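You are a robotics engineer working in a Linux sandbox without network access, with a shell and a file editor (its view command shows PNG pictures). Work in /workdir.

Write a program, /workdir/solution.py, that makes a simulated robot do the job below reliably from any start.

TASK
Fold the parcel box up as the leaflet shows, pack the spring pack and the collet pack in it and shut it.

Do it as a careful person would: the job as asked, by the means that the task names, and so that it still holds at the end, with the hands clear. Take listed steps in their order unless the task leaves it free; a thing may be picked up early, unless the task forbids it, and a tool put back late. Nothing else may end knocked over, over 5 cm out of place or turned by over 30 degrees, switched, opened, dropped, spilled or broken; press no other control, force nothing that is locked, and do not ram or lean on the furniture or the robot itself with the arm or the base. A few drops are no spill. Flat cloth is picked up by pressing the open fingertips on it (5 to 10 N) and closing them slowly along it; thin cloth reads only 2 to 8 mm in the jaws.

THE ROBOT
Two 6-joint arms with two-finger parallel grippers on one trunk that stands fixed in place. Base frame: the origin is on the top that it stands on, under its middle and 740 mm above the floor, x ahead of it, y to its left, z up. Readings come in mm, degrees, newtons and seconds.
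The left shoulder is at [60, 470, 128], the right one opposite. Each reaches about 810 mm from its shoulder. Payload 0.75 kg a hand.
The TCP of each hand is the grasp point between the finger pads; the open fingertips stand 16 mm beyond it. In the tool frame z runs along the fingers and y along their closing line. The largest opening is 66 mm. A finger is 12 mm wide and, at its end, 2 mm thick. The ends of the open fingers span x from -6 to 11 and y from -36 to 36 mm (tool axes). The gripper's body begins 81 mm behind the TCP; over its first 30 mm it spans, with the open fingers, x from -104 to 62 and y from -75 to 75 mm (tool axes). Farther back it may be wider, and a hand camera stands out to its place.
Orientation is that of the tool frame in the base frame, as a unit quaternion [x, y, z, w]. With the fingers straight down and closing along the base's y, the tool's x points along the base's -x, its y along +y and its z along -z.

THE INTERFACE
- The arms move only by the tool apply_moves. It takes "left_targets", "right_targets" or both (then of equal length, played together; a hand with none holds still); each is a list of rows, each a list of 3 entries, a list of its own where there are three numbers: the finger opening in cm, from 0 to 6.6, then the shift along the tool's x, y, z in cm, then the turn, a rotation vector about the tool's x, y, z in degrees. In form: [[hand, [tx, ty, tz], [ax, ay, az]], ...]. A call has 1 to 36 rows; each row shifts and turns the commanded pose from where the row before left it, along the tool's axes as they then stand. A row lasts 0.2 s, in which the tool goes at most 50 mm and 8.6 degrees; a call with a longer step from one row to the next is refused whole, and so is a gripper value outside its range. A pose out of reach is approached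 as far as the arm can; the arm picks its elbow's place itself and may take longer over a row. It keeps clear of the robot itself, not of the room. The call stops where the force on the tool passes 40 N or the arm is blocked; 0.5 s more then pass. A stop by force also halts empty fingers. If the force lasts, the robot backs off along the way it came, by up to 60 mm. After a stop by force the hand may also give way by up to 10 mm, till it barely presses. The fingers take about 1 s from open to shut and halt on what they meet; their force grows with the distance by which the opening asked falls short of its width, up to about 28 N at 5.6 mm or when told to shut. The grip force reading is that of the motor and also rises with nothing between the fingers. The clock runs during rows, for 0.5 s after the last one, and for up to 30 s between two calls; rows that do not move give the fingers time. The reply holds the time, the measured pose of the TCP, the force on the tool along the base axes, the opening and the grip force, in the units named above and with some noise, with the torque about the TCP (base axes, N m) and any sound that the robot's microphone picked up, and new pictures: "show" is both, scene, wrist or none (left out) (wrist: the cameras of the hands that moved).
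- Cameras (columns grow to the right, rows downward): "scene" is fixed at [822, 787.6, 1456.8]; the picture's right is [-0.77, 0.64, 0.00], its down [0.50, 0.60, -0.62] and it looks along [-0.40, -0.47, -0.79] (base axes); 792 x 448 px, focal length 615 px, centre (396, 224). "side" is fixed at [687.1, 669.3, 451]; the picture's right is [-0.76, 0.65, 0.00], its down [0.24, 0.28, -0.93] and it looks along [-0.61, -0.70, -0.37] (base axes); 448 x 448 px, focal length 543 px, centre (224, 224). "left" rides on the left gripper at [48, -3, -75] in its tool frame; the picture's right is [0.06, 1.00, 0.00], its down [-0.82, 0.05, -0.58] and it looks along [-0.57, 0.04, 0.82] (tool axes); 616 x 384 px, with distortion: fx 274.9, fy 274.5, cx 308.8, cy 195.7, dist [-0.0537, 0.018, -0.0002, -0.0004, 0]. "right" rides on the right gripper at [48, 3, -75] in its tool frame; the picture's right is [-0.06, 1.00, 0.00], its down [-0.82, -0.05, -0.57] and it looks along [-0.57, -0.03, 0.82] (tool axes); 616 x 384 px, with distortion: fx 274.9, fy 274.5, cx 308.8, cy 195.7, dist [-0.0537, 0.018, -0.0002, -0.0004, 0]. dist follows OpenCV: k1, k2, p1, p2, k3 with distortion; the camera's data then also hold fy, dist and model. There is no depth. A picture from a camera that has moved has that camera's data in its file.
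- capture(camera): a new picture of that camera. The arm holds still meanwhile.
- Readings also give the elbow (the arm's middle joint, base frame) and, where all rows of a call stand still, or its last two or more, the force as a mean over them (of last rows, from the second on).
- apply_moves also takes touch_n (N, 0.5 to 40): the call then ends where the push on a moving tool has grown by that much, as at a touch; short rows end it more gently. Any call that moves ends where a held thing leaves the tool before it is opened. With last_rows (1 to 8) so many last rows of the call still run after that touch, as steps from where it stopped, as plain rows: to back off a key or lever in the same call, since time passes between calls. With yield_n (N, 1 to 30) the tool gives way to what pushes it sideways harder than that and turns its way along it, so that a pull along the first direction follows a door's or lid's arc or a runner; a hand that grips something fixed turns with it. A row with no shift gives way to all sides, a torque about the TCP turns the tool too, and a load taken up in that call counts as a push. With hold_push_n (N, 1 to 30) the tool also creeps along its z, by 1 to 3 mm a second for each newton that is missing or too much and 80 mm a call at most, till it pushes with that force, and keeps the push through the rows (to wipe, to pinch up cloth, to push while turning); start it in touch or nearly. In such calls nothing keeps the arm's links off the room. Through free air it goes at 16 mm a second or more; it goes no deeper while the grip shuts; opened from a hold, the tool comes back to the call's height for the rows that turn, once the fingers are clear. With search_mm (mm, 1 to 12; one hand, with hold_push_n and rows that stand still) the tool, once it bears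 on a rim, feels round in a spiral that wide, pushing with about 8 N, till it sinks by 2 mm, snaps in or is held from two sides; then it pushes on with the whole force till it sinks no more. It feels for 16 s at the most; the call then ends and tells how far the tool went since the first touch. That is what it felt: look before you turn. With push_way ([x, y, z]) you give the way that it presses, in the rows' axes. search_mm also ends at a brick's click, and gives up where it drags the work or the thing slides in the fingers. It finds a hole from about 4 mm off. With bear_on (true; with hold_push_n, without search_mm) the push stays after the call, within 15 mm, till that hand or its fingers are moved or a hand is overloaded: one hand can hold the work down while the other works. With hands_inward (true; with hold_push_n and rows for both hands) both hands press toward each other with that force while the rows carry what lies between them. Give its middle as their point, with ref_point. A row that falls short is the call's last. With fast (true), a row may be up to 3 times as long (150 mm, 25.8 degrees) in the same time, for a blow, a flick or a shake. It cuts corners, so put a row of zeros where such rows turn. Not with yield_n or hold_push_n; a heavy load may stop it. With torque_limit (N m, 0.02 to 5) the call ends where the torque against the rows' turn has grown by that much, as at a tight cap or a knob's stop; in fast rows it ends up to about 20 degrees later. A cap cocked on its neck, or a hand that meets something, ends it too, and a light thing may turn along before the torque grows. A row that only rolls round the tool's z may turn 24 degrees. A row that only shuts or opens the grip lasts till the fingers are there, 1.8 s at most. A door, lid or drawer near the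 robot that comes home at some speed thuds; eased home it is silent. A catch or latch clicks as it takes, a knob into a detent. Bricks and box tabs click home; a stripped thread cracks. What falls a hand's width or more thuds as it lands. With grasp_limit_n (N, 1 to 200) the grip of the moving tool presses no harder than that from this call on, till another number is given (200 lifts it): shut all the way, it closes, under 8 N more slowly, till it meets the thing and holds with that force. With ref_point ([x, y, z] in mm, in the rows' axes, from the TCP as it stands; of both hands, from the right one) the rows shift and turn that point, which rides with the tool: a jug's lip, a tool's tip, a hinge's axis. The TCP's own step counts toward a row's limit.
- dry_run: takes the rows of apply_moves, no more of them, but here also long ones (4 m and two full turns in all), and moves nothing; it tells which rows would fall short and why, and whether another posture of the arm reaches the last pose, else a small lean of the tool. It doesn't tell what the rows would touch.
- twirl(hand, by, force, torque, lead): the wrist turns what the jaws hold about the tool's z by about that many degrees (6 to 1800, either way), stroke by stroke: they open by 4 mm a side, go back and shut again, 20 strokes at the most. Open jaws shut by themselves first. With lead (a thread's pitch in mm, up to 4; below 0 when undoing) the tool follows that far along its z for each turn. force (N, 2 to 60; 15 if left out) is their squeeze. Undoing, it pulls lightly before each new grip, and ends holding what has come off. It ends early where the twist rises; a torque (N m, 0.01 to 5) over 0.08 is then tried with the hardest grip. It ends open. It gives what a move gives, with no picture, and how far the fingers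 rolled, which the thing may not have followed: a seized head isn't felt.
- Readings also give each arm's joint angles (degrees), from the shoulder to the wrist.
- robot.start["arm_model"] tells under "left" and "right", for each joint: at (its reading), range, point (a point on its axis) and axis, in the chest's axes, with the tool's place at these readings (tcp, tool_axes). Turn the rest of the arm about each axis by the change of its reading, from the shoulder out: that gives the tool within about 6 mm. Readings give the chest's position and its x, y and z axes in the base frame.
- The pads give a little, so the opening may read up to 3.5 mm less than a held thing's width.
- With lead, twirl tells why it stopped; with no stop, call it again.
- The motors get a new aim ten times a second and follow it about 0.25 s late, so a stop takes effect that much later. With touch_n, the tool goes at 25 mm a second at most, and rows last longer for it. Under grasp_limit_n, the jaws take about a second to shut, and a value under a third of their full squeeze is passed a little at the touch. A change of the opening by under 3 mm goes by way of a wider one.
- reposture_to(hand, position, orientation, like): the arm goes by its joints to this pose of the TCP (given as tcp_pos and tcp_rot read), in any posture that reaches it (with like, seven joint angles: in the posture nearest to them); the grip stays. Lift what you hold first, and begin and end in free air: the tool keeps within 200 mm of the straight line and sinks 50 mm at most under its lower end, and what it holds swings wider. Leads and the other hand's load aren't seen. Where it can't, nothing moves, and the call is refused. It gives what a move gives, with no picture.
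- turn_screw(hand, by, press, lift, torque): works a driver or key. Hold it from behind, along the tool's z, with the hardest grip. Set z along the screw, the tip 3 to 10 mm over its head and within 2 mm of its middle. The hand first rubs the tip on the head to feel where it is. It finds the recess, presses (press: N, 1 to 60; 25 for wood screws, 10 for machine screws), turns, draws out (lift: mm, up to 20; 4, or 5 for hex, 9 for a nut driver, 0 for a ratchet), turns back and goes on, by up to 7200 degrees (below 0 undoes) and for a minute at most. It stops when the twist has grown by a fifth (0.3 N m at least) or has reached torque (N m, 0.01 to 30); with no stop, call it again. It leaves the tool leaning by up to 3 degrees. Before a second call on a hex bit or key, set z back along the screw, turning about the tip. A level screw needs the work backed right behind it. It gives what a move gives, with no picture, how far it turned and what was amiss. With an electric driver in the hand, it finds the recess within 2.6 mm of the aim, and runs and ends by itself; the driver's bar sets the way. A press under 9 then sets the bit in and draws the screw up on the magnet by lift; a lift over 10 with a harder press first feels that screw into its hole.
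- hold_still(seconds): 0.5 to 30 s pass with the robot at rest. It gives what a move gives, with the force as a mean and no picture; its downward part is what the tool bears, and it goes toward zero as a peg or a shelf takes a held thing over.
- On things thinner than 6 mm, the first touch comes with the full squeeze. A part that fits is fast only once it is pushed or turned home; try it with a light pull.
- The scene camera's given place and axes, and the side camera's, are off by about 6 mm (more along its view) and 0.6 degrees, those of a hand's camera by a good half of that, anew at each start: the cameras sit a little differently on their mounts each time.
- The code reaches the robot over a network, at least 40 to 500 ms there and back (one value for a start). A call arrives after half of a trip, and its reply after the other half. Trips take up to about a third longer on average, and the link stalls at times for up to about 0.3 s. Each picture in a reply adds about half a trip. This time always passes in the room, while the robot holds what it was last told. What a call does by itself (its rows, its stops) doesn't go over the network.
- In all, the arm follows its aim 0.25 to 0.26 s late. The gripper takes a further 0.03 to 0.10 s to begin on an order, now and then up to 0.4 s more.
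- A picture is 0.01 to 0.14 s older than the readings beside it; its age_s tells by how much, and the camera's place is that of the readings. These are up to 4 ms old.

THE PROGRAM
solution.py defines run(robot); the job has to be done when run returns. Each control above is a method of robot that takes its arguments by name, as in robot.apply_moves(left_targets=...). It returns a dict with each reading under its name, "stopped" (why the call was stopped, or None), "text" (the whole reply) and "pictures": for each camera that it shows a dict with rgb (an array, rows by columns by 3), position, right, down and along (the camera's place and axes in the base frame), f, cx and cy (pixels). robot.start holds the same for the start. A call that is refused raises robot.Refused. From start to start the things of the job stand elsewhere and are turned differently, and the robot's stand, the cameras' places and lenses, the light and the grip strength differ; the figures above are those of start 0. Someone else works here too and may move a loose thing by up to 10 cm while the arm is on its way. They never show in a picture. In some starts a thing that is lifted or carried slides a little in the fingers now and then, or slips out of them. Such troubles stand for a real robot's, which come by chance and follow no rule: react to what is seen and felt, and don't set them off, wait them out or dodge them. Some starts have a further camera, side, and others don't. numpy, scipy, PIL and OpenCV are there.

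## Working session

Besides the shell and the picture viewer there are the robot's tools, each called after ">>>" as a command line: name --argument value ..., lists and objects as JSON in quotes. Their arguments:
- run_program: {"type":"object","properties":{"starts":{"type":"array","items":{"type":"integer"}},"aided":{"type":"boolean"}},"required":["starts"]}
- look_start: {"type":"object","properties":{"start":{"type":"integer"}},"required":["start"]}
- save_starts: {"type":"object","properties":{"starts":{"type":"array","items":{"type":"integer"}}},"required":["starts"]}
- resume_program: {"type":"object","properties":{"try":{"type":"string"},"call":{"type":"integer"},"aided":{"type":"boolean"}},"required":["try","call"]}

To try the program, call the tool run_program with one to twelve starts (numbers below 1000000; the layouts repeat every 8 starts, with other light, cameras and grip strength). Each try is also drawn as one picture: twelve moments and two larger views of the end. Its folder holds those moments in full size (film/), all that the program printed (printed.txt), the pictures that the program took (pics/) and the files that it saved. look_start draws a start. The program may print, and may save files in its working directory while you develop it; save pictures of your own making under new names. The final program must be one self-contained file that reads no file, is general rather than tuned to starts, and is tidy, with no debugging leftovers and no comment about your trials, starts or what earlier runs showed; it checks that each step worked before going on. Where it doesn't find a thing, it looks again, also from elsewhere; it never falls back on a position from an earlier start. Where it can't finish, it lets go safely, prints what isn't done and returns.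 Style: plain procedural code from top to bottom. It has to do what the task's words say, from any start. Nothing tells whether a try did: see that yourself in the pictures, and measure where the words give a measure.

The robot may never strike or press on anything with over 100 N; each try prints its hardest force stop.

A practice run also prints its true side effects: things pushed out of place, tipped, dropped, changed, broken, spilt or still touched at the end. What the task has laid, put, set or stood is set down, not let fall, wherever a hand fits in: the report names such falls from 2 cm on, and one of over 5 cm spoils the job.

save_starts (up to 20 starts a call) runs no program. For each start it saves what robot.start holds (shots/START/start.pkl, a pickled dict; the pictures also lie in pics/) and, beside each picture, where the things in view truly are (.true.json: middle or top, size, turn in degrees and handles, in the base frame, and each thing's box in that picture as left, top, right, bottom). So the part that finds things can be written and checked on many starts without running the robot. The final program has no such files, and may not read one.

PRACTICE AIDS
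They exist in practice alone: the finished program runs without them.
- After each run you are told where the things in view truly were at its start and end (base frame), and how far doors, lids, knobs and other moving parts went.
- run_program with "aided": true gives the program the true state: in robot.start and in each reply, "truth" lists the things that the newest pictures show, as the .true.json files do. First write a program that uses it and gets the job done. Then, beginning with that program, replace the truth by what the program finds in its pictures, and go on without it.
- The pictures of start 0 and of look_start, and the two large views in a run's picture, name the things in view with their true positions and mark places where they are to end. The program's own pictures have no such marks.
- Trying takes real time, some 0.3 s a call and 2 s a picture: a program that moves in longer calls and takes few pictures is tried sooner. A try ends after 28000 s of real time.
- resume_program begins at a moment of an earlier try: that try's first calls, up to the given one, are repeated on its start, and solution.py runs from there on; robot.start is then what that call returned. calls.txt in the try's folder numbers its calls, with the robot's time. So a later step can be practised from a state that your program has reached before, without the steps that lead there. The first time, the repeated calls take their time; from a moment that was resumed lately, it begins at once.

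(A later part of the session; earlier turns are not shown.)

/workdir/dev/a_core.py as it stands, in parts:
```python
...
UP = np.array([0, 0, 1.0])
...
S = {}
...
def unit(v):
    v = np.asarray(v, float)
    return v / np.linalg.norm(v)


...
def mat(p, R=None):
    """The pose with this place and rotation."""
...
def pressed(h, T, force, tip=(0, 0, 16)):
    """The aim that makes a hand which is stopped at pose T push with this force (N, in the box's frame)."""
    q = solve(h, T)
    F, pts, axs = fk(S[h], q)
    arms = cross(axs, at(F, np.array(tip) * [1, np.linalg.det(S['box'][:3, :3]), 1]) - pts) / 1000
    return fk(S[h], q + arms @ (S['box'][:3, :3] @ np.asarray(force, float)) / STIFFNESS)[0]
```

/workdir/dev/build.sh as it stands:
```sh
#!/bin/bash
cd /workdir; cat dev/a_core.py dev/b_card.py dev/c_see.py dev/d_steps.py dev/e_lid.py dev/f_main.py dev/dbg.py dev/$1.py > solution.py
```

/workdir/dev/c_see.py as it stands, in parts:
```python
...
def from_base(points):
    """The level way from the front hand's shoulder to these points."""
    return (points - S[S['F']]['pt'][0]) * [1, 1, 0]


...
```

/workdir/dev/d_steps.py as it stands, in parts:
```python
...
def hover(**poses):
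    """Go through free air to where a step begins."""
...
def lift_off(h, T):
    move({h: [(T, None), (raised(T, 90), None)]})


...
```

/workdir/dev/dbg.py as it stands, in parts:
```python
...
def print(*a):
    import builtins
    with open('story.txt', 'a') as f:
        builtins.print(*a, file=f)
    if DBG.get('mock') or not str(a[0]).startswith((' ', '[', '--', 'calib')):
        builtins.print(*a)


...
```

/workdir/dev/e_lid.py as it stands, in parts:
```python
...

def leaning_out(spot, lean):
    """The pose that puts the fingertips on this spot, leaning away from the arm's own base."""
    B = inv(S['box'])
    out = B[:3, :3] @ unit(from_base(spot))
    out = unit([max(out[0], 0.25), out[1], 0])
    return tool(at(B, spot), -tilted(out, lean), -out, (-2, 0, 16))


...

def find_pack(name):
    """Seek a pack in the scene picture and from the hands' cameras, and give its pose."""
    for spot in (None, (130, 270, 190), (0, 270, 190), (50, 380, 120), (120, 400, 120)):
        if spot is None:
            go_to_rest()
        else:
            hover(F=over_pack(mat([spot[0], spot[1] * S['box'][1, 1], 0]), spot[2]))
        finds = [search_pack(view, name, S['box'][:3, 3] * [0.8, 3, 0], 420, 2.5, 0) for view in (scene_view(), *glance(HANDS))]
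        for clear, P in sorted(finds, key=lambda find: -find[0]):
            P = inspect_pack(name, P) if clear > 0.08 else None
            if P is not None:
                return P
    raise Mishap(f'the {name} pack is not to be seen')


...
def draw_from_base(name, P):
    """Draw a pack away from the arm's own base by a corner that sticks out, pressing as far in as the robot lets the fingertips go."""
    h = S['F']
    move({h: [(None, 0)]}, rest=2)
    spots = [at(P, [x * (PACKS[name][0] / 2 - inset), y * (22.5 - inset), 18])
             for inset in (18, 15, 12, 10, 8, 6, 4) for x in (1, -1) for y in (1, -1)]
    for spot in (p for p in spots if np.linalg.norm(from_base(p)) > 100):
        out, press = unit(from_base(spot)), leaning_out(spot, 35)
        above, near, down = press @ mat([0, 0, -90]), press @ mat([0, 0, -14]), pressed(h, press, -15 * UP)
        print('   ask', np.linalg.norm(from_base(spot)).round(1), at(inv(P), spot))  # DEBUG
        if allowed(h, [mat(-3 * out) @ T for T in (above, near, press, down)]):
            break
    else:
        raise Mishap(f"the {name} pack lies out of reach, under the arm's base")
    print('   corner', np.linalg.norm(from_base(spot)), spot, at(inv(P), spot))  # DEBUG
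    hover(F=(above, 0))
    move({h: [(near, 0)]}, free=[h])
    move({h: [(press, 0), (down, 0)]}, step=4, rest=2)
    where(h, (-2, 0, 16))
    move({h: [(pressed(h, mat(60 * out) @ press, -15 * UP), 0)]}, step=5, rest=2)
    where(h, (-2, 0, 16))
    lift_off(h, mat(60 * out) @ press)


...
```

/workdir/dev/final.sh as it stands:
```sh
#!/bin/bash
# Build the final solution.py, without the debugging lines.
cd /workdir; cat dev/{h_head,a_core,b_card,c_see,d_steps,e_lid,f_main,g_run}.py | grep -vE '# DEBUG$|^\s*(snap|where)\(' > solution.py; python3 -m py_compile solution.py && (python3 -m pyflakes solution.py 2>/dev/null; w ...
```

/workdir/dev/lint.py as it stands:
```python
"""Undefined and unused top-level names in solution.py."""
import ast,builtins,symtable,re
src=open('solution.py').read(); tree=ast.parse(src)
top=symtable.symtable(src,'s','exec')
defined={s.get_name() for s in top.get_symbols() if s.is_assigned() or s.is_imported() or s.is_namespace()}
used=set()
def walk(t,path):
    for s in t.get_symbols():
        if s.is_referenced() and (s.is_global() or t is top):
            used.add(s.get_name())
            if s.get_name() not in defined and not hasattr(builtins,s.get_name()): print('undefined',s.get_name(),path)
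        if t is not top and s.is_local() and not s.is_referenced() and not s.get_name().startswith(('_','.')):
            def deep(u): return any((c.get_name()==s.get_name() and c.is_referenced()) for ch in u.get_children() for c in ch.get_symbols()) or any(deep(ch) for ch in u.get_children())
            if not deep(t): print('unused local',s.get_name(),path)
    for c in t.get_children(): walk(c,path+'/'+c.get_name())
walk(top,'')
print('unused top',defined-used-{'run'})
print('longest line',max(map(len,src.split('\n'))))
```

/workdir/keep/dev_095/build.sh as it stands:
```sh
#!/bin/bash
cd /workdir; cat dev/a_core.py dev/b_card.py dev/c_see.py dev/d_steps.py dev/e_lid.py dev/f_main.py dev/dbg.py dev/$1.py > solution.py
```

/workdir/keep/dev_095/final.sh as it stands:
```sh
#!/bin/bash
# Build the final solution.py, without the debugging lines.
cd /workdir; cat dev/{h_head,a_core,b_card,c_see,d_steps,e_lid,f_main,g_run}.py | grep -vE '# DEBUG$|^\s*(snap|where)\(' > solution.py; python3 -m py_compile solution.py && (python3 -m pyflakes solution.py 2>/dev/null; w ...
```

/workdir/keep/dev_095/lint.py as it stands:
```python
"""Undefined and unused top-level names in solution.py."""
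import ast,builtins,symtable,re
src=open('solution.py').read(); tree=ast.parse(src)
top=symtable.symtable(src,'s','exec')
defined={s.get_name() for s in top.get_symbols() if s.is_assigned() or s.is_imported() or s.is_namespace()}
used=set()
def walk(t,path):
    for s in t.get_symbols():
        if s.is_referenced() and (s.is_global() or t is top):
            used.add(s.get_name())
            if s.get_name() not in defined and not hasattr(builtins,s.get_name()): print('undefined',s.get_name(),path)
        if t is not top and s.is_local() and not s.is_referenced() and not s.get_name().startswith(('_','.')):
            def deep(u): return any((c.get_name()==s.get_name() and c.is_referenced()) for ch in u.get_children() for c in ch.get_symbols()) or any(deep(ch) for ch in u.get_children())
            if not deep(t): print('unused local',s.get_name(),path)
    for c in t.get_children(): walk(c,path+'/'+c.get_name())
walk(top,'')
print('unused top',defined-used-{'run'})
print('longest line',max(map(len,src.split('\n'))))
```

```bash
cd /workdir && python3 - <<'P'
p='dev/e_lid.py'; s=open(p).read()
a=s.index('def leaning_out'); print(s[a:a+520])
s=s.replace('''def leaning_out(spot, lean):
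    """The pose that puts the fingertips on this spot, leaning away from the arm's own base."""''','''def leaning_out(spot, lean, ahead=0.25):
    """The pose that puts the fingertips on this spot, leaning away from the arm's own base, and at least so much ahead."""''')
s=s.replace("max(out[0], 0.25)","max(out[0], ahead)")
s=s.replace("out, press = unit(from_base(spot)), leaning_out(spot, 35)","out, press = unit(from_base(spot)), leaning_out(spot, 35, -0.27)")
s=s.replace("""    hover(F=(above, 0))
""","""    drawn = mat(60 * unit([max(out[0], 0), out[1], 0])) @ press
    hover(F=(above, 0))
""")
s=s.replace("pressed(h, mat(60 * out) @ press, -15 * UP)","pressed(h, drawn, -15 * UP)").replace("lift_off(h, mat(60 * out) @ press)","lift_off(h, drawn)")
a=s.index('def find_pack'); print(s[a:a+900])
s=s.replace("S['box'][:3, 3] * [0.8, 3, 0], 420","(180, 200 * side), 420")
s=s.replace("""    for spot in (None, (130, 270, 190)""","""    side = S['box'][1, 1]
    for spot in (None, (130, 270, 190)""")
s=s.replace("spot[1] * S['box'][1, 1], 0]","spot[1] * side, 0]")
open(p,'w').write(s)
P
grep -n "def find_pack" -A18 dev/e_lid.py; grep -n "def draw_from_base" -A26 dev/e_lid.py; grep -n "centre" dev/c_see.py | tail -5; dev/build.sh exp30
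```

```text
def leaning_out(spot, lean):
    """The pose that puts the fingertips on this spot, leaning away from the arm's own base."""
    B = inv(S['box'])
    out = B[:3, :3] @ unit(from_base(spot))
    out = unit([max(out[0], 0.25), out[1], 0])
    return tool(at(B, spot), -tilted(out, lean), -out, (-2, 0, 16))


def over_pack(P, height):
    """The pose and opening from which the front hand's camera looks down on a pack."""
    if at_base(P):
        return leaning_out(P[:3, 3] - from_base(P[:3, 3]) + 135 * unit(from_bas
def find_pack(name):
    """Seek a pack in the scene picture and from the hands' cameras, and give its pose."""
    for spot in (None, (130, 270, 190), (0, 270, 190), (50, 380, 120), (120, 400, 120)):
        if spot is None:
            go_to_rest()
        else:
            hover(F=over_pack(mat([spot[0], spot[1] * S['box'][1, 1], 0]), spot[2]))
        finds = [search_pack(view, name, S['box'][:3, 3] * [0.8, 3, 0], 420, 2.5, 0) for view in (scene_view(), *glance(HANDS))]
        for clear, P in sorted(finds, key=lambda find: -find[0]):
            P = inspect_pack(name, P) if clear > 0.08 else None
            if P is not None:
                return P
    raise Mishap(f'the {name} pack is not to be seen')


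def way_clear(name, P, other, beside):
    """The shortest shift of a pack that gives the fingers room: beside the arm's own base, the box's walls and the other pack."""
    grid 
151:def find_pack(name):
152-    """Seek a pack in the scene picture and from the hands' cameras, and give its pose."""
153-    side = S['box'][1, 1]
154-    for spot in (None, (130, 270, 190), (0, 270, 190), (50, 380, 120), (120, 400, 120)):
155-        if spot is None:
156-            go_to_rest()
157-        else:
158-            hover(F=over_pack(mat([spot[0], spot[1] * side, 0]), spot[2]))
159-        finds = [search_pack(view, name, (180, 200 * side), 420, 2.5, 0) for view in (scene_view(), *glance(HANDS))]
160-        for clear, P in sorted(finds, key=lambda find: -find[0]):
161-            P = inspect_pack(name, P) if clear > 0.08 else None
162-            if P is not None:
163-                return P
164-    raise Mishap(f'the {name} pack is not to be seen')
165-
166-
167-def way_clear(name, P, other, beside):
168-    """The shortest shift of a pack that gives the fingers room: beside the arm's own base, the box's walls and the other pack."""
169-    grid = np.arange(-144, 145, 6)
199:def draw_from_base(name, P):
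200-    """Draw a pack away from the arm's own base by a corner that sticks out, pressing as far in as the robot lets the fingertips go."""
201-    h = S['F']
202-    move({h: [(None, 0)]}, rest=2)
203-    spots = [at(P, [x * (PACKS[name][0] / 2 - inset), y * (22.5 - inset), 18])
204-             for inset in (18, 15, 12, 10, 8, 6, 4) for x in (1, -1) for y in (1, -1)]
205-    for spot in (p for p in spots if np.linalg.norm(from_base(p)) > 100):
206-        out, press = unit(from_base(spot)), leaning_out(spot, 35, -0.27)
207-        above, near, down = press @ mat([0, 0, -90]), press @ mat([0, 0, -14]), pressed(h, press, -15 * UP)
208-        print('   ask', np.linalg.norm(from_base(spot)).round(1), at(inv(P), spot))  # DEBUG
209-        if allowed(h, [mat(-3 * out) @ T for T in (above, near, press, down)]):
210-            break
211-    else:
212-        raise Mishap(f"the {name} pack lies out of reach, under the arm's base")
213-    print('   corner', np.linalg.norm(from_base(spot)), spot, at(inv(P), spot))  # DEBUG
214-    drawn = mat(60 * unit([max(out[0], 0), out[1], 0])) @ press
215-    hover(F=(above, 0))
216-    move({h: [(near, 0)]}, free=[h])
217-    move({h: [(press, 0), (down, 0)]}, step=4, rest=2)
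218-    where(h, (-2, 0, 16))
219-    move({h: [(pressed(h, drawn, -15 * UP), 0)]}, step=5, rest=2)
220-    where(h, (-2, 0, 16))
221-    lift_off(h, drawn)
222-
223-
224-def carry_pack(name, P):
225-    """Take a pack up and set it down in the free half of the box; give its place there."""
65:    return dict(T=T, rgb=rgb, f=np.array([picture['f'], picture.get('fy', picture['f'])]), centre=np.array([picture['cx'], picture['cy']]),
74:    return view['centre'] + view['f'] * x * (1 + r * (view['dist'][0] + r * view['dist'][1]))
288:def search_pack(view, name, centre, reach, cell, floor):
307:        T = mat([*centre[:2], floor], rotm([0, 0, yaw]))
```

>>> run_program --starts '[137,140,142,143]' --aided true

```text
start 137: the program ran to its end; ended at 184 s after 68 calls; force stops 0; side effects: none; picture: runs/096_start137/film.png
truly, at the start (base frame, mm): parcel box middle [255.0, -3.0, 2.0], turned -167.0 degrees; spring pack middle [13.0, 286.0, 9.0], turned 165.0 degrees; parcel box inside top [255.0, -5.0, 3.0], turned -167.0 degrees; collet pack middle [231.0, 302.0, 9.0], turned -177.0 degrees; parcel box lid flap middle [337.0, -348.0, 2.0], turned to 0.0 degrees (shut 90.0, open 0.0); parcel box lid middle [311.0, -238.0, 2.0], turned to 0.0 degrees (shut 90.0, open 0.0); parcel box left lid wing middle [417.0, -216.0, 2.0], turned to 0.0 degrees (shut 90.0, open 0.0); parcel box right lid wing middle [207.0, -266.0, 2.0], turned to 0.0 degrees (shut 90.0, open 0.0); parcel box inner wall middle [212.0, 174.0, 2.0], turned to -0.0 degrees (shut 90.0, open 0.0); parcel box back wall middle [283.0, -123.0, 2.0], turned to -0.0 degrees (shut 90.0, open 0.0); parcel box wall top middle [219.0, 146.0, 2.0], turned to -0.0 degrees (shut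 90.0, open 0.0); parcel box left back ear middle [398.0, -95.0, 2.0], turned to 0.0 degrees (shut 90.0, open 0.0); parcel box left front ear middle [341.0, 144.0, 2.0], turned to -0.0 degrees (shut 90.0, open 0.0); parcel box front wall middle [226.0, 117.0, 2.0], turned to -0.0 degrees (shut 90.0, open 0.0); parcel box right back ear middle [169.0, -150.0, 2.0], turned to 0.0 degrees (shut 90.0, open 0.0)
truly, at the end (base frame, mm): parcel box middle [255.0, -3.0, 2.0], turned -167.0 degrees; spring pack middle [263.0, -35.0, 12.0], turned -167.0 degrees; parcel box inside top [255.0, -5.0, 3.0], turned -167.0 degrees; collet pack middle [231.0, 302.0, 9.0], turned -177.0 degrees; parcel box back wall middle [283.0, -123.0, 2.0], turned to 0.0 degrees (shut 90.0, open 0.0); parcel box right side middle [140.0, -31.0, 2.0], turned to 0.0 degrees (shut 90.0, open 0.0); parcel box right back ear middle [169.0, -150.0, 2.0], turned to 0.0 degrees (shut 90.0, open 0.0); parcel box lid middle [311.0, -238.0, 2.0], turned to -0.0 degrees (shut 90.0, open 0.0); parcel box left side middle [370.0, 24.0, 2.0], turned to 0.0 degrees (shut 90.0, open 0.0); parcel box left lid wing middle [417.0, -216.0, 2.0], turned to -0.0 degrees (shut 90.0, open 0.0); parcel box front wall middle [226.0, 117.0, 2.0], turned to -0.0 degrees (shut 90.0, open 0.0); parcel box left back ear middle [398.0, -95.0, 2.0], turned to 0.0 degrees (shut 90.0, open 0.0); parcel box right front ear middle [111.0, 89.0, 2.0], turned to -0.0 degrees (shut 90.0, open 0.0); parcel box right lid wing middle [207.0, -266.0, 2.0], turned to 0.0 degrees (shut 90.0, open 0.0); parcel box wall top middle [219.0, 146.0, 2.0], turned to -0.0 degrees (shut 90.0, open 0.0); parcel box lid flap middle [337.0, -348.0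, 2.0], turned to 0.0 degrees (shut 90.0, open 0.0)
truly, parts that move: parcel box lid flap turns from 90 (shut) to 0 (open) degrees: 0 at the start, 0 to 0 on the way, 0 at the end; parcel box lid turns from 90 (shut) to 0 (open) degrees: 0 at the start, 0 to 0 on the way, -0 at the end; parcel box left lid wing turns from 90 (shut) to 0 (open) degrees: 0 at the start, 0 to 0 on the way, -0 at the end; parcel box right lid wing turns from 90 (shut) to 0 (open) degrees: 0 at the start, 0 to 0 on the way, 0 at the end; parcel box inner wall turns from 90 (shut) to 0 (open) degrees: -0 at the start, -0 to -0 on the way, -0 at the end; parcel box back wall turns from 90 (shut) to 0 (open) degrees: -0 at the start, -0 to -0 on the way, 0 at the end; parcel box wall top turns from 90 (shut) to 0 (open) degrees: -0 at the start, -0 to -0 on the way, -0 at the end; parcel box left back ear turns from 90 (shut) to 0 (open) degrees: 0 at the start, 0 to 0 on the way, 0 at the end
DONE

start 140: the program ran to its end; ended at 388 s after 186 calls; force stops 0; side effects: none; picture: runs/096_start140/film.png
truly, at the start (base frame, mm): parcel box middle [203.0, -36.0, 2.0], turned -164.0 degrees; spring pack middle [49.0, 296.0, 9.0], turned 148.0 degrees; parcel box inside top [203.0, -37.0, 3.0], turned -164.0 degrees; collet pack middle [267.0, 272.0, 9.0], turned 178.0 degrees; parcel box left side middle [316.0, -3.0, 2.0], turned to 0.0 degrees (shut 90.0, open 0.0); parcel box left front ear middle [282.0, 115.0, 2.0], turned to -0.0 degrees (shut 90.0, open 0.0); parcel box front wall middle [169.0, 83.0, 2.0], turned to -0.0 degrees (shut 90.0, open 0.0); parcel box left back ear middle [350.0, -120.0, 2.0], turned to 0.0 degrees (shut 90.0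, open 0.0); parcel box wall top middle [160.0, 111.0, 2.0], turned to -0.0 degrees (shut 90.0, open 0.0); parcel box back wall middle [237.0, -154.0, 2.0], turned to -0.0 degrees (shut 90.0, open 0.0); parcel box inner wall middle [152.0, 140.0, 2.0], turned to -0.0 degrees (shut 90.0, open 0.0); parcel box right side middle [89.0, -69.0, 2.0], turned to 0.0 degrees (shut 90.0, open 0.0); parcel box right front ear middle [55.0, 49.0, 2.0], turned to -0.0 degrees (shut 90.0, open 0.0); parcel box right back ear middle [124.0, -186.0, 2.0], turned to 0.0 degrees (shut 90.0, open 0.0); parcel box left lid wing middle [375.0, -241.0, 2.0], turned to 0.0 degrees (shut 90.0, open 0.0); parcel box lid middle [270.0, -267.0, 2.0], turned to -0.0 degrees (shut 90.0, open 0.0)
truly, at the end (base frame, mm): parcel box middle [203.0, -36.0, 2.0], turned -164.0 degrees; spring pack middle [53.0, 395.0, 9.0], turned 179.0 degrees; parcel box inside top [203.0, -37.0, 3.0], turned -164.0 degrees; collet pack middle [267.0, 272.0, 9.0], turned 178.0 degrees; parcel box lid middle [270.0, -267.0, 2.0], turned to -0.0 degrees (shut 90.0, open 0.0); parcel box back wall middle [237.0, -154.0, 2.0], turned to -0.0 degrees (shut 90.0, open 0.0); parcel box left lid wing middle [375.0, -241.0, 2.0], turned to 0.0 degrees (shut 90.0, open 0.0); parcel box left back ear middle [350.0, -120.0, 2.0], turned to 0.0 degrees (shut 90.0, open 0.0); parcel box right lid wing middle [168.0, -301.0, 2.0], turned to 0.0 degrees (shut 90.0, open 0.0); parcel box inner wall middle [152.0, 140.0, 2.0], turned to -0.0 degrees (shut 90.0, open 0.0); parcel box right back ear middle [124.0, -186.0, 2.0], turned to 0.0 degrees (shut 90.0, open 0.0); parcel box lid flap middle [302.0, -376.0, 2.0], turned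 to 0.0 degrees (shut 90.0, open 0.0); parcel box wall top middle [160.0, 111.0, 2.0], turned to -0.0 degrees (shut 90.0, open 0.0); parcel box left side middle [316.0, -3.0, 2.0], turned to 0.0 degrees (shut 90.0, open 0.0); parcel box front wall middle [169.0, 83.0, 2.0], turned to -0.0 degrees (shut 90.0, open 0.0); parcel box right front ear middle [55.0, 49.0, 2.0], turned to -0.0 degrees (shut 90.0, open 0.0)
truly, parts that move: parcel box left side turns from 90 (shut) to 0 (open) degrees: 0 at the start, 0 to 0 on the way, 0 at the end; parcel box left front ear turns from 90 (shut) to 0 (open) degrees: -0 at the start, -0 to -0 on the way, -0 at the end; parcel box front wall turns from 90 (shut) to 0 (open) degrees: -0 at the start, -0 to -0 on the way, -0 at the end; parcel box left back ear turns from 90 (shut) to 0 (open) degrees: 0 at the start, 0 to 0 on the way, 0 at the end; parcel box wall top turns from 90 (shut) to 0 (open) degrees: -0 at the start, -0 to -0 on the way, -0 at the end; parcel box back wall turns from 90 (shut) to 0 (open) degrees: -0 at the start, -0 to -0 on the way, -0 at the end; parcel box inner wall turns from 90 (shut) to 0 (open) degrees: -0 at the start, -0 to -0 on the way, -0 at the end; parcel box right side turns from 90 (shut) to 0 (open) degrees: 0 at the start, 0 to 0 on the way, 0 at the end
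Trouble with packing: the spring pack is not to be seen.
Trouble with packing: the spring pack is not to be seen.
DONE

start 142: the program ran to its end; ended at 183 s after 78 calls; force stops 0; side effects: none; picture: runs/096_start142/film.png
truly, at the start (base frame, mm): parcel box middle [201.0, 37.0, 2.0], turned -166.0 degrees; spring pack middle [-2.0, 275.0, 9.0], turned 139.0 degrees; parcel box inside top [202.0, 35.0, 3.0], turned -166.0 degrees; collet pack middle [223.0, 327.0, 9.0], turned 151.0 degrees; parcel box lid flap middle [285.0, -308.0, 2.0], turned to 0.0 degrees (shut 90.0, open 0.0); parcel box left lid wing middle [364.0, -175.0, 2.0], turned to 0.0 degrees (shut 90.0, open 0.0); parcel box lid middle [259.0, -197.0, 2.0], turned to 0.0 degrees (shut 90.0, open 0.0); parcel box left front ear middle [287.0, 184.0, 2.0], turned to -0.0 degrees (shut 90.0, open 0.0); parcel box right lid wing middle [155.0, -226.0, 2.0], turned to 0.0 degrees (shut 90.0, open 0.0); parcel box inner wall middle [158.0, 214.0, 2.0], turned to -0.0 degrees (shut 90.0, open 0.0); parcel box wall top middle [165.0, 186.0, 2.0], turned to -0.0 degrees (shut 90.0, open 0.0)
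truly, at the end (base frame, mm): parcel box middle [201.0, 37.0, 2.0], turned -166.0 degrees; spring pack middle [207.0, 4.0, 12.0], turned -166.0 degrees; parcel box inside top [202.0, 35.0, 3.0], turned -166.0 degrees; collet pack middle [223.0, 327.0, 9.0], turned 151.0 degrees; parcel box back wall middle [230.0, -83.0, 2.0], turned to 0.0 degrees (shut 90.0, open 0.0); parcel box right side middle [86.0, 9.0, 2.0], turned to 0.0 degrees (shut 90.0, open 0.0); parcel box right back ear middle [116.0, -110.0, 2.0], turned to 0.0 degrees (shut 90.0, open 0.0); parcel box lid middle [259.0, -197.0, 2.0], turned to -0.0 degrees (shut 90.0, open 0.0); parcel box left side middle [316.0, 65.0, 2.0], turned to 0.0 degrees (shut 90.0, open 0.0); parcel box front wall middle [172.0, 157.0, 2.0], turned to -0.0 degrees (shut 90.0, open 0.0); parcel box left lid wing middle [364.0, -175.0, 2.0], turned to 0.0 degrees (shut 90.0, open 0.0); parcel box left back ear middle [345.0, -54.0, 2.0], turned to 0.0 degrees (shut 90.0, open 0.0); parcel box right front ear middle [57.0, 128.0, 2.0], turned to 0.0 degrees (shut 90.0, open 0.0); parcel box right lid wing middle [155.0, -226.0, 2.0], turned to 0.0 degrees (shut 90.0, open 0.0); parcel box wall top middle [165.0, 186.0, 2.0], turned to -0.0 degrees (shut 90.0, open 0.0); parcel box lid flap middle [285.0, -308.0, 2.0], turned to -0.0 degrees (shut 90.0, open 0.0)
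truly, parts that move: parcel box lid flap turns from 90 (shut) to 0 (open) degrees: 0 at the start, 0 to 0 on the way, -0 at the end; parcel box left lid wing turns from 90 (shut) to 0 (open) degrees: 0 at the start, 0 to 0 on the way, 0 at the end; parcel box lid turns from 90 (shut) to 0 (open) degrees: 0 at the start, 0 to 0 on the way, -0 at the end; parcel box left front ear turns from 90 (shut) to 0 (open) degrees: -0 at the start, -0 to -0 on the way, 0 at the end; parcel box right lid wing turns from 90 (shut) to 0 (open) degrees: 0 at the start, 0 to 0 on the way, 0 at the end; parcel box inner wall turns from 90 (shut) to 0 (open) degrees: -0 at the start, -0 to -0 on the way, -0 at the end; parcel box wall top turns from 90 (shut) to 0 (open) degrees: -0 at the start, -0 to -0 on the way, -0 at the end; parcel box front wall turns from 90 (shut) to 0 (open) degrees: -0 at the start, -0 to -0 on the way, -0 at the end
Trouble with shove: a pose was out of reach.
DONE

start 143: the program ran to its end; ended at 157 s after 70 calls; force stops 0; side effects: none; picture: runs/096_start143/film.png
truly, at the start (base frame, mm): parcel box middle [158.0, 7.0, 2.0], turned -3.0 degrees; spring pack middle [270.0, -292.0, 9.0], turned -15.0 degrees; parcel box inside top [158.0, 8.0, 3.0], turned -3.0 degrees; collet pack middle [34.0, -340.0, 9.0], turned 22.0 degrees; parcel box lid flap middle [174.0, 361.0, 2.0], turned to 0.0 degrees (shut 90.0, open 0.0); parcel box right lid wing middle [276.0, 246.0, 2.0], turned to 0.0 degrees (shut 90.0, open 0.0); parcel box lid middle [168.0, 248.0, 2.0], turned to 0.0 degrees (shut 90.0, open 0.0); parcel box right back ear middle [281.0, 124.0, 2.0], turned to 0.0 degrees (shut 90.0, open 0.0); parcel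 box right front ear middle [270.0, -121.0, 2.0], turned to -0.0 degrees (shut 90.0, open 0.0); parcel box inner wall middle [150.0, -176.0, 2.0], turned to -0.0 degrees (shut 90.0, open 0.0); parcel box left lid wing middle [61.0, 256.0, 2.0], turned to 0.0 degrees (shut 90.0, open 0.0)
truly, at the end (base frame, mm): parcel box middle [158.0, 7.0, 2.0], turned -3.0 degrees; spring pack middle [270.0, -292.0, 9.0], turned -15.0 degrees; parcel box inside top [158.0, 8.0, 3.0], turned -3.0 degrees; collet pack middle [39.0, -391.0, 9.0], turned -7.0 degrees; parcel box lid middle [168.0, 248.0, 2.0], turned to 0.0 degrees (shut 90.0, open 0.0); parcel box back wall middle [163.0, 130.0, 2.0], turned to -0.0 degrees (shut 90.0, open 0.0); parcel box right lid wing middle [276.0, 246.0, 2.0], turned to 0.0 degrees (shut 90.0, open 0.0); parcel box right back ear middle [281.0, 124.0, 2.0], turned to 0.0 degrees (shut 90.0, open 0.0); parcel box inner wall middle [150.0, -176.0, 2.0], turned to -0.0 degrees (shut 90.0, open 0.0); parcel box left lid wing middle [61.0, 256.0, 2.0], turned to 0.0 degrees (shut 90.0, open 0.0); parcel box lid flap middle [174.0, 361.0, 2.0], turned to 0.0 degrees (shut 90.0, open 0.0); parcel box left back ear middle [45.0, 134.0, 2.0], turned to 0.0 degrees (shut 90.0, open 0.0); parcel box left front ear middle [34.0, -111.0, 2.0], turned to -0.0 degrees (shut 90.0, open 0.0); parcel box wall top middle [151.0, -146.0, 2.0], turned to -0.0 degrees (shut 90.0, open 0.0); parcel box front wall middle [152.0, -117.0, 2.0], turned to -0.0 degrees (shut 90.0, open 0.0); parcel box right side middle [276.0, 1.0, 2.0], turned to 0.0 degrees (shut 90.0, open 0.0)
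truly, parts that move: parcel box lid flap turns from 90 (shut) to 0 (open) degrees: 0 at the start, 0 to 0 on the way, 0 at the end; parcel box right lid wing turns from 90 (shut) to 0 (open) degrees: 0 at the start, 0 to 0 on the way, 0 at the end; parcel box lid turns from 90 (shut) to 0 (open) degrees: 0 at the start, 0 to 0 on the way, 0 at the end; parcel box right back ear turns from 90 (shut) to 0 (open) degrees: 0 at the start, 0 to 0 on the way, 0 at the end; parcel box right front ear turns from 90 (shut) to 0 (open) degrees: -0 at the start, -0 to -0 on the way, -0 at the end; parcel box inner wall turns from 90 (shut) to 0 (open) degrees: -0 at the start, -0 to -0 on the way, -0 at the end; parcel box left lid wing turns from 90 (shut) to 0 (open) degrees: 0 at the start, 0 to 0 on the way, 0 at the end; parcel box back wall turns from 90 (shut) to 0 (open) degrees: -0 at the start, -0 to -0 on the way, -0 at the end
Trouble with packing: the collet pack lies out of reach, under the arm's base.
Trouble with packing: the collet pack lies out of reach, under the arm's base.
DONE
```

```bash
cd /workdir; for d in runs/096_*; do echo == $d; grep -v "look q" $d/story.txt | cut -c1-200; done
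```

```text
== runs/096_start137
calibrated 7 [250.   -1.6] [-0.4  0.   0.7  0.7  0.8 -2.8] [-0.8 -0.  -0.1  3.4  1.1 -0.3]
  [16] spring clear 1.00 [  6.6 286.1   0. ] 165 (array([  7.1, 286.3,   9. ]), 165.0, 0)
  [25] collet clear 1.07 [224.5 303.8   0. ] 2 (array([225.1, 303.2,   9. ]), -177.0, 0)
  [30] spring clear 0.63 [ 11.  384.3   0. ] 23 (array([ 10.7, 384.3,   9. ]), -159.0, 0)
   ask 129.1 [-37.    4.5  18. ]
   corner 129.10141317952255 [-24.9 374.3  18. ] [-37.    4.5  18. ]
      l at[-178.7  428.2   17.2] off[-0.8 -1.3  1.5] F[-2.9 -1.5 15.9] g0.2
      l at[-192.2  373.1   17.4] off[-0.2  1.3  2.8] F[ 4.   8.7 10.5] g0.2
  [43] spring clear 1.12 [ 10.7 326.6   0. ] 23 (array([ 11. , 326.3,   9. ]), -158.0, 0)
  [55] spring clear 1.06 [ 15.4 251.6   0. ] 23 (array([ 17.3, 252.4,   9. ]), -158.0, 0)
  [57] spring clear 1.20 [ 15.4 251.6   0. ] 23 (array([ 17.3, 252.4,   9. ]), -158.0, 0)
      l at[-165.8  301.2    3.5] off[-0.1 -0.8  0.5] F[ 0.3  1.4 10.2] g44.3
  [67] spring clear 1.00 [257.  -33.9   3. ] 12 (array([258.5, -33.6,  12. ]), -167.0, 0)
DONE
== runs/096_start140
calibrated 7 [201.6 -38. ] [-1.6  0.5 -0.8  3.5  3.2 -0.3] [ 1.5  0.4 -0.4 -3.  -0.9 -1.2]
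  [16] spring clear 0.81 [ 43.4 292.2   0. ] 148 (array([ 44.4, 292.1,   9. ]), 148.0, 0)
  [25] collet clear 0.78 [262.5 270.3   0. ] 0 (array([262.7, 270.3,   9. ]), 178.0, 0)
  [30] spring clear 0.08 [ 12.7 425.2   0. ] 92 (array([ 46.5, 391.2,   9. ]), 180.0, 0)
  [32] spring clear 0.14 [ 41.6 402.6   0. ] 23 (array([ 46.5, 391.2,   9. ]), 180.0, 0)
  [37] spring clear 0.08 [ 11.4 426.4   0. ] 92 (array([ 46.5, 391.2,   9. ]), 180.0, 0)
  [39] spring clear 0.17 [ 41.1 403.7   0. ] 23 (array([ 46.5, 391.2,   9. ]), 180.0, 0)
  [41] spring clear 0.16 [ 41.6 402.6   0. ] 23 (array([ 46.5, 391.2,   9. ]), 180.0, 0)
  [46] spring clear 0.08 [ 12.7 425.2   0. ] 92 (array([ 46.5, 391.2,   9. ]), 180.0, 0)
  [48] spring clear 0.15 [ 41.6 402.6   0. ] 23 (array([ 46.5, 391.2,   9. ]), 180.0, 0)
  [50] spring clear 0.08 [ 11.8 426.    0. ] 92 (array([ 46.5, 391.2,   9. ]), 180.0, 0)
  [55] spring clear 0.08 [ 12.3 426.4   0. ] 92 (array([ 46.5, 391.2,   9. ]), 180.0, 0)
  [57] spring clear 0.08 [ 12.7 425.2   0. ] 92 (array([ 46.5, 391.2,   9. ]), 180.0, 0)
  [59] spring clear 0.14 [ 41.6 402.6   0. ] 23 (array([ 46.5, 391.2,   9. ]), 180.0, 0)
  [64] spring clear 0.30 [ 42.5 393.8   0. ] 5 (array([ 46.5, 391.2,   9. ]), 180.0, 0)
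   ask 101.4 [-37.   -4.5  18. ]
   ask 105.6 [-40.   -7.5  18. ]
   ask 109.8 [-43.  -10.5  18. ]
   ask 112.6 [-45.  -12.5  18. ]
   ask 115.4 [-47.  -14.5  18. ]
   ask 118.2 [-49.  -16.5  18. ]
   ask 121.0 [-51.  -18.5  18. ]
   corner 121.04407180872627 [ -6.7 370.9  18. ] [-51.  -18.5  18. ]
      l at[-84.7 447.6  17.4] off[-3.5 -3.3  1.6] F[-6.  -6.  17.7] g0.0
      l at[-98.1 392.5  14. ] off[ 0.3 -1.4 -0.8] F[2.5 5.6 0.7] g0.0
  [77] spring clear 0.08 [ 12.7 425.2   0. ] 92 (array([ 47.5, 391.2,   9. ]), 179.0, 0)
  [79] spring clear 0.15 [ 41.6 402.6   0. ] 23 (array([ 47.5, 391.2,   9. ]), 179.0, 0)
  [84] spring clear 0.10 [ 43.2 394.    0. ] 5 (array([ 47.5, 391.2,   9. ]), 179.0, 0)
  [86] spring clear 0.15 [ 41.8 403.2   0. ] 23 (array([ 47.5, 391.2,   9. ]), 179.0, 0)
  [88] spring clear 0.14 [ 41.1 403.7   0. ] 23 (array([ 47.5, 391.2,   9. ]), 179.0, 0)
  [93] spring clear 0.08 [ 12.7 425.2   0. ] 92 (array([ 47.5, 391.2,   9. ]), 179.0, 0)
  [95] spring clear 0.15 [ 41.8 403.2   0. ] 23 (array([ 47.5, 391.2,   9. ]), 179.0, 0)
  [97] spring clear 0.08 [ 11.2 425.2   0. ] 95 (array([ 47.5, 391.2,   9. ]), 179.0, 0)
  [102] spring clear 0.08 [ 12.3 426.3   0. ] 92 (array([ 47.5, 391.2,   9. ]), 179.0, 0)
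  [104] spring clear 0.08 [ 12.7 425.2   0. ] 92 (array([ 47.5, 391.2,   9. ]), 179.0, 0)
  [106] spring clear 0.18 [ 41.8 403.2   0. ] 23 (array([ 47.5, 391.2,   9. ]), 179.0, 0)
  [111] spring clear 0.13 [ 41.4 402.3   0. ] 23 (array([ 47.5, 391.2,   9. ]), 179.0, 0)
  [113] spring clear 0.08 [ 12.7 425.2   0. ] 92 (array([ 47.5, 391.2,   9. ]), 179.0, 0)
  [115] spring clear 0.15 [ 41.8 403.2   0. ] 23 (array([ 47.5, 391.2,   9. ]), 179.0, 0)
Trouble with packing: the spring pack is not to be seen.
    in fill_box:1303 put_pack:1285 find_pack:1193
  [128] collet clear 0.73 [262.4 271.1   0. ] 0 (array([262.7, 270.3,   9. ]), 178.0, 0)
  [133] spring clear 0.08 [ 12.7 425.2   0. ] 92 (array([ 47.5, 391.2,   9. ]), 179.0, 0)
  [135] spring clear 0.15 [ 41.6 402.6   0. ] 23 (array([ 47.5, 391.2,   9. ]), 179.0, 0)
  [140] spring clear 0.08 [ 12.7 425.2   0. ] 92 (array([ 47.5, 391.2,   9. ]), 179.0, 0)
  [142] spring clear 0.17 [ 40.7 402.7   0. ] 23 (array([ 47.5, 391.2,   9. ]), 179.0, 0)
  [144] spring clear 0.12 [ 41.6 402.6   0. ] 23 (array([ 47.5, 391.2,   9. ]), 179.0, 0)
  [149] spring clear 0.08 [ 12.7 425.2   0. ] 92 (array([ 47.5, 391.2,   9. ]), 179.0, 0)
  [151] spring clear 0.15 [ 41.1 403.7   0. ] 23 (array([ 47.5, 391.2,   9. ]), 179.0, 0)
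  [153] spring clear 0.08 [ 11.4 424.9   0. ] 95 (array([ 47.5, 391.2,   9. ]), 179.0, 0)
  [158] spring clear 0.08 [ 12.3 426.3   0. ] 92 (array([ 47.5, 391.2,   9. ]), 179.0, 0)
  [160] spring clear 0.08 [ 12.7 425.2   0. ] 92 (array([ 47.5, 391.2,   9. ]), 179.0, 0)
  [162] spring clear 0.14 [ 41.6 402.6   0. ] 23 (array([ 47.5, 391.2,   9. ]), 179.0, 0)
  [167] spring clear 0.08 [ 12.3 426.3   0. ] 92 (array([ 47.5, 391.2,   9. ]), 179.0, 0)
  [169] spring clear 0.08 [ 12.7 425.2   0. ] 92 (array([ 47.5, 391.2,   9. ]), 179.0, 0)
  [171] spring clear 0.13 [ 41.6 402.6   0. ] 23 (array([ 47.5, 391.2,   9. ]), 179.0, 0)
Trouble with packing: the spring pack is not to be seen.
    in fill_box:1303 put_pack:1285 find_pack:1193
DONE
== runs/096_start142
calibrated 7 [196.1  34. ] [ 0.1  0.1 -0.3 -0.   2.  -2.2] [ 1.3 -0.7  1.  -4.8  0.5 -3.1]
  [16] spring clear 1.06 [ -6.1 272.6   0. ] 138 (array([ -6.4, 272.4,   9. ]), 139.0, 0)
 STOP None ["left hand out of reach, approached as far as the arm can: row 22 (row 22: the arm would meet the robot's body; short by 7.0 mm and 0.0 degrees)"]
Trouble with shove: a pose was out of reach.
    in shove:1751 move:305 play:249
  [32] collet clear 1.35 [217.5 324.3   0. ] 150 (array([218.7, 323.9,   9. ]), 151.0, 0)
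  [37] spring clear 0.61 [ 18.6 389.1   0. ] 0 (array([ 19.8, 387.3,   9. ]), 178.0, 0)
   ask 108.2 [-37.    4.5  18. ]
   ask 114.5 [-37.   -4.5  18. ]
   ask 108.4 [-40.    7.5  18. ]
   ask 118.8 [-40.   -7.5  18. ]
   corner 118.78448763577228 [-21.4 381.6  18. ] [-40.   -7.5  18. ]
      l at[-130.4  388.1   18.5] off[-1.5 -0.5  2.7] F[-4.9 -4.4 23.2] g0.2
      l at[-143.2  334.8   18.6] off[-0.1  3.9  3.7] F[ 4.5 11.2 16.3] g0.2
  [50] spring clear 1.07 [ 18.8 331.8   0. ] 0 (array([ 18.7, 331.3,   9. ]), 179.0, 0)
  [62] spring clear 1.09 [ 18.8 249.7   0. ] 178 (array([ 18.5, 249.3,   9. ]), 179.0, 0)
  [64] spring clear 1.21 [ 18.8 249.7   0. ] 178 (array([ 18.5, 249.3,   9. ]), 179.0, 0)
      l at[-118.2  251.1    2.5] off[ 0.6  0.2 -0.5] F[0.5 1.4 9.9] g44.2
  [74] spring clear 0.98 [201.7   1.1   3. ] 15 (array([202. ,   0.9,  12. ]), -166.0, 0)
DONE
== runs/096_start143
calibrated 7 [155.3   9.5] [ 0.6 -0.3  0.5 -2.1  0.2  1.8] [-0.9  0.5 -0.3  2.8  1.2  3.9]
  [16] collet clear 1.40 [  31.3 -336.7    0. ] 20 (array([  31.8, -337.3,    9. ]), 22.0, 0)
  [25] spring clear 1.07 [ 267.3 -289.2    0. ] 165 (array([ 267.7, -289.2,    9. ]), -15.0, 0)
  [30] collet clear 0.74 [  36.5 -387.6    0. ] 175 (array([  36.8, -388.3,    9. ]), -7.0, 0)
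   ask 102.5 [22.5 -7.5 18. ]
   ask 106.7 [ 25.5 -10.5  18. ]
   ask 109.4 [ 27.5 -12.5  18. ]
   ask 112.2 [ 29.5 -14.5  18. ]
   ask 115.0 [ 31.5 -16.5  18. ]
   ask 117.7 [ 33.5 -18.5  18. ]
Trouble with packing: the collet pack lies out of reach, under the arm's base.
    in fill_box:1303 put_pack:1290 draw_from_base:1241
  [44] spring clear 1.09 [ 267.3 -289.2    0. ] 165 (array([ 267.7, -289.2,    9. ]), -15.0, 0)
  [49] collet clear 0.74 [  36.5 -387.6    0. ] 175 (array([  36.8, -388.3,    9. ]), -7.0, 0)
   ask 102.5 [22.5 -7.5 18. ]
   ask 106.7 [ 25.5 -10.5  18. ]
   ask 109.4 [ 27.5 -12.5  18. ]
   ask 112.2 [ 29.5 -14.5  18. ]
   ask 115.0 [ 31.5 -16.5  18. ]
   ask 117.7 [ 33.5 -18.5  18. ]
Trouble with packing: the collet pack lies out of reach, under the arm's base.
    in fill_box:1303 put_pack:1290 draw_from_base:1241
DONE
```

```bash
cd /workdir; dev/final.sh && python3 dev/lint.py | grep -v "unused local"; grep -n "DEBUG\|snap(\|where(h\|open(" solution.py; cp solution.py keep/final_097.py; rm -rf keep/dev_097; cp -r dev keep/dev_097; diff keep/final_088.py solution.py
```

```text
1526 solution.py
unused top set()
longest line 139
480:    return np.where(hit & (t > 0), t, np.inf).min(0)
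701:        label = np.where(hidden, 0.4 * (hidden.sum(0) < 4), rim - along_sides(top[..., 0], 8))
230,233c230
<             A, (q, grip) = S[h], track[i]
<             A['way'] = np.clip(A['way'] + (q - A['goal']) / np.radians(0.15), -1, 1)
<             A['goal'], A['grip'] = q, grip
<             aims[h] = fk(A, q - A['off'] - lag(A, q, A['way']))[0]
---
>             aims[h], S[h]['grip'] = aim_for(h, track[i][0]), track[i][1]
261a259,273
> def aim_for(h, q):
>     """Take these joint angles as a hand's goal, and give the pose that has to be commanded for them."""
>     A = S[h]
>     A['way'], A['goal'] = np.clip(A['way'] + (q - A['goal']) / np.radians(0.15), -1, 1), q
>     return fk(A, q - A['off'] - lag(A, q, A['way']))[0]
> 
> 
> def allowed(h, poses):
>     """Whether the robot, which keeps clear of itself, would let a hand go through these poses with its fingers as they are."""
>     track, kept = [solve(h, T) for T in poses], dict(S[h])
>     rows = [row_to(h, aim_for(h, q)) for q in track]
>     S[h].update(kept)
>     return 'fall short' not in S['robot'].dry_run(**{h + '_targets': rows})['text']
> 
> 
1112,1113c1124,1125
< def leaning_out(spot, lean):
<     """The pose that puts the fingertips on this spot, leaning away from the arm's own base."""
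---
> def leaning_out(spot, lean, ahead=0.25):
>     """The pose that puts the fingertips on this spot, leaning away from the arm's own base, and at least so much ahead."""
1116c1128
<     out = unit([max(out[0], 0.25), out[1], 0])
---
>     out = unit([max(out[0], ahead), out[1], 0])
1144a1157
>     side = S['box'][1, 1]
1149,1150c1162,1163
<             hover(F=over_pack(mat([spot[0], spot[1] * S['box'][1, 1], 0]), spot[2]))
<         finds = [search_pack(view, name, S['box'][:3, 3] * [0.8, 3, 0], 420, 2.5, 0) for view in (scene_view(), *glance(HANDS))]
---
>             hover(F=over_pack(mat([spot[0], spot[1] * side, 0]), spot[2]))
>         finds = [search_pack(view, name, (180, 200 * side), 420, 2.5, 0) for view in (scene_view(), *glance(HANDS))]
1173,1174c1186,1187
<     good = (spare > 18) & (passage >= min(passage[0], 5)) & (ends[:, 0] > 15) & (ends[:, 0] < 300)
<     return None if spare[0] > 0 else shifts[good.argmax()]
---
>     good = (spare > spare[0] + 10) & (passage >= min(passage[0], 5)) & (ends[:, 0] > 15) & (ends[:, 0] < 300)
>     return None if spare[0] > 0 else shifts[np.where(good, np.minimum(spare, 18), -np.inf).argmax()]
1191,1199c1204,1212
<     """Draw a pack away from the arm's own base by the corner that sticks out, pressing as far in as the arm lets the fingertips go."""
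<     def distance(p):
<         return np.linalg.norm(from_base(p))
< 
<     h, middle = S['F'], P[:3, 3] + 18 * UP
<     corner = max((at(P, [x * (PACKS[name][0] / 2 - 3), y * 19.5, 18]) for x in (1, -1) for y in (1, -1)), key=distance)
<     for spot in np.linspace(middle, corner, 40):
<         press = leaning_out(spot, 35)
<         if distance(at(fk(S[h], solve(h, press) - S[h]['off'])[0], [0, 0, 16])) > np.clip(distance(corner) - 12, 112, 122):
---
>     """Draw a pack away from the arm's own base by a corner that sticks out, pressing as far in as the robot lets the fingertips go."""
>     h = S['F']
>     move({h: [(None, 0)]}, rest=2)
>     spots = [at(P, [x * (PACKS[name][0] / 2 - inset), y * (22.5 - inset), 18])
>              for inset in (18, 15, 12, 10, 8, 6, 4) for x in (1, -1) for y in (1, -1)]
>     for spot in (p for p in spots if np.linalg.norm(from_base(p)) > 100):
>         out, press = unit(from_base(spot)), leaning_out(spot, 35, -0.27)
>         above, near, down = press @ mat([0, 0, -90]), press @ mat([0, 0, -14]), pressed(h, press, -15 * UP)
>         if allowed(h, [mat(-3 * out) @ T for T in (above, near, press, down)]):
1203,1208c1216,1221
<     shift = 60 * unit(from_base(spot))
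<     hover(F=(press @ mat([0, 0, -90]), 0))
<     move({h: [(press @ mat([0, 0, -14]), 0)]}, free=[h])
<     move({h: [(press, 0), (pressed(h, press, -5 * UP), 0)]}, step=4, rest=2)
<     move({h: [(pressed(h, mat(shift) @ press, -5 * UP), 0)]}, step=5, rest=2)
<     lift_off(h, mat(shift) @ press)
---
>     drawn = mat(60 * unit([max(out[0], 0), out[1], 0])) @ press
>     hover(F=(above, 0))
>     move({h: [(near, 0)]}, free=[h])
>     move({h: [(press, 0), (down, 0)]}, step=4, rest=2)
>     move({h: [(pressed(h, drawn, -15 * UP), 0)]}, step=5, rest=2)
>     lift_off(h, drawn)
```

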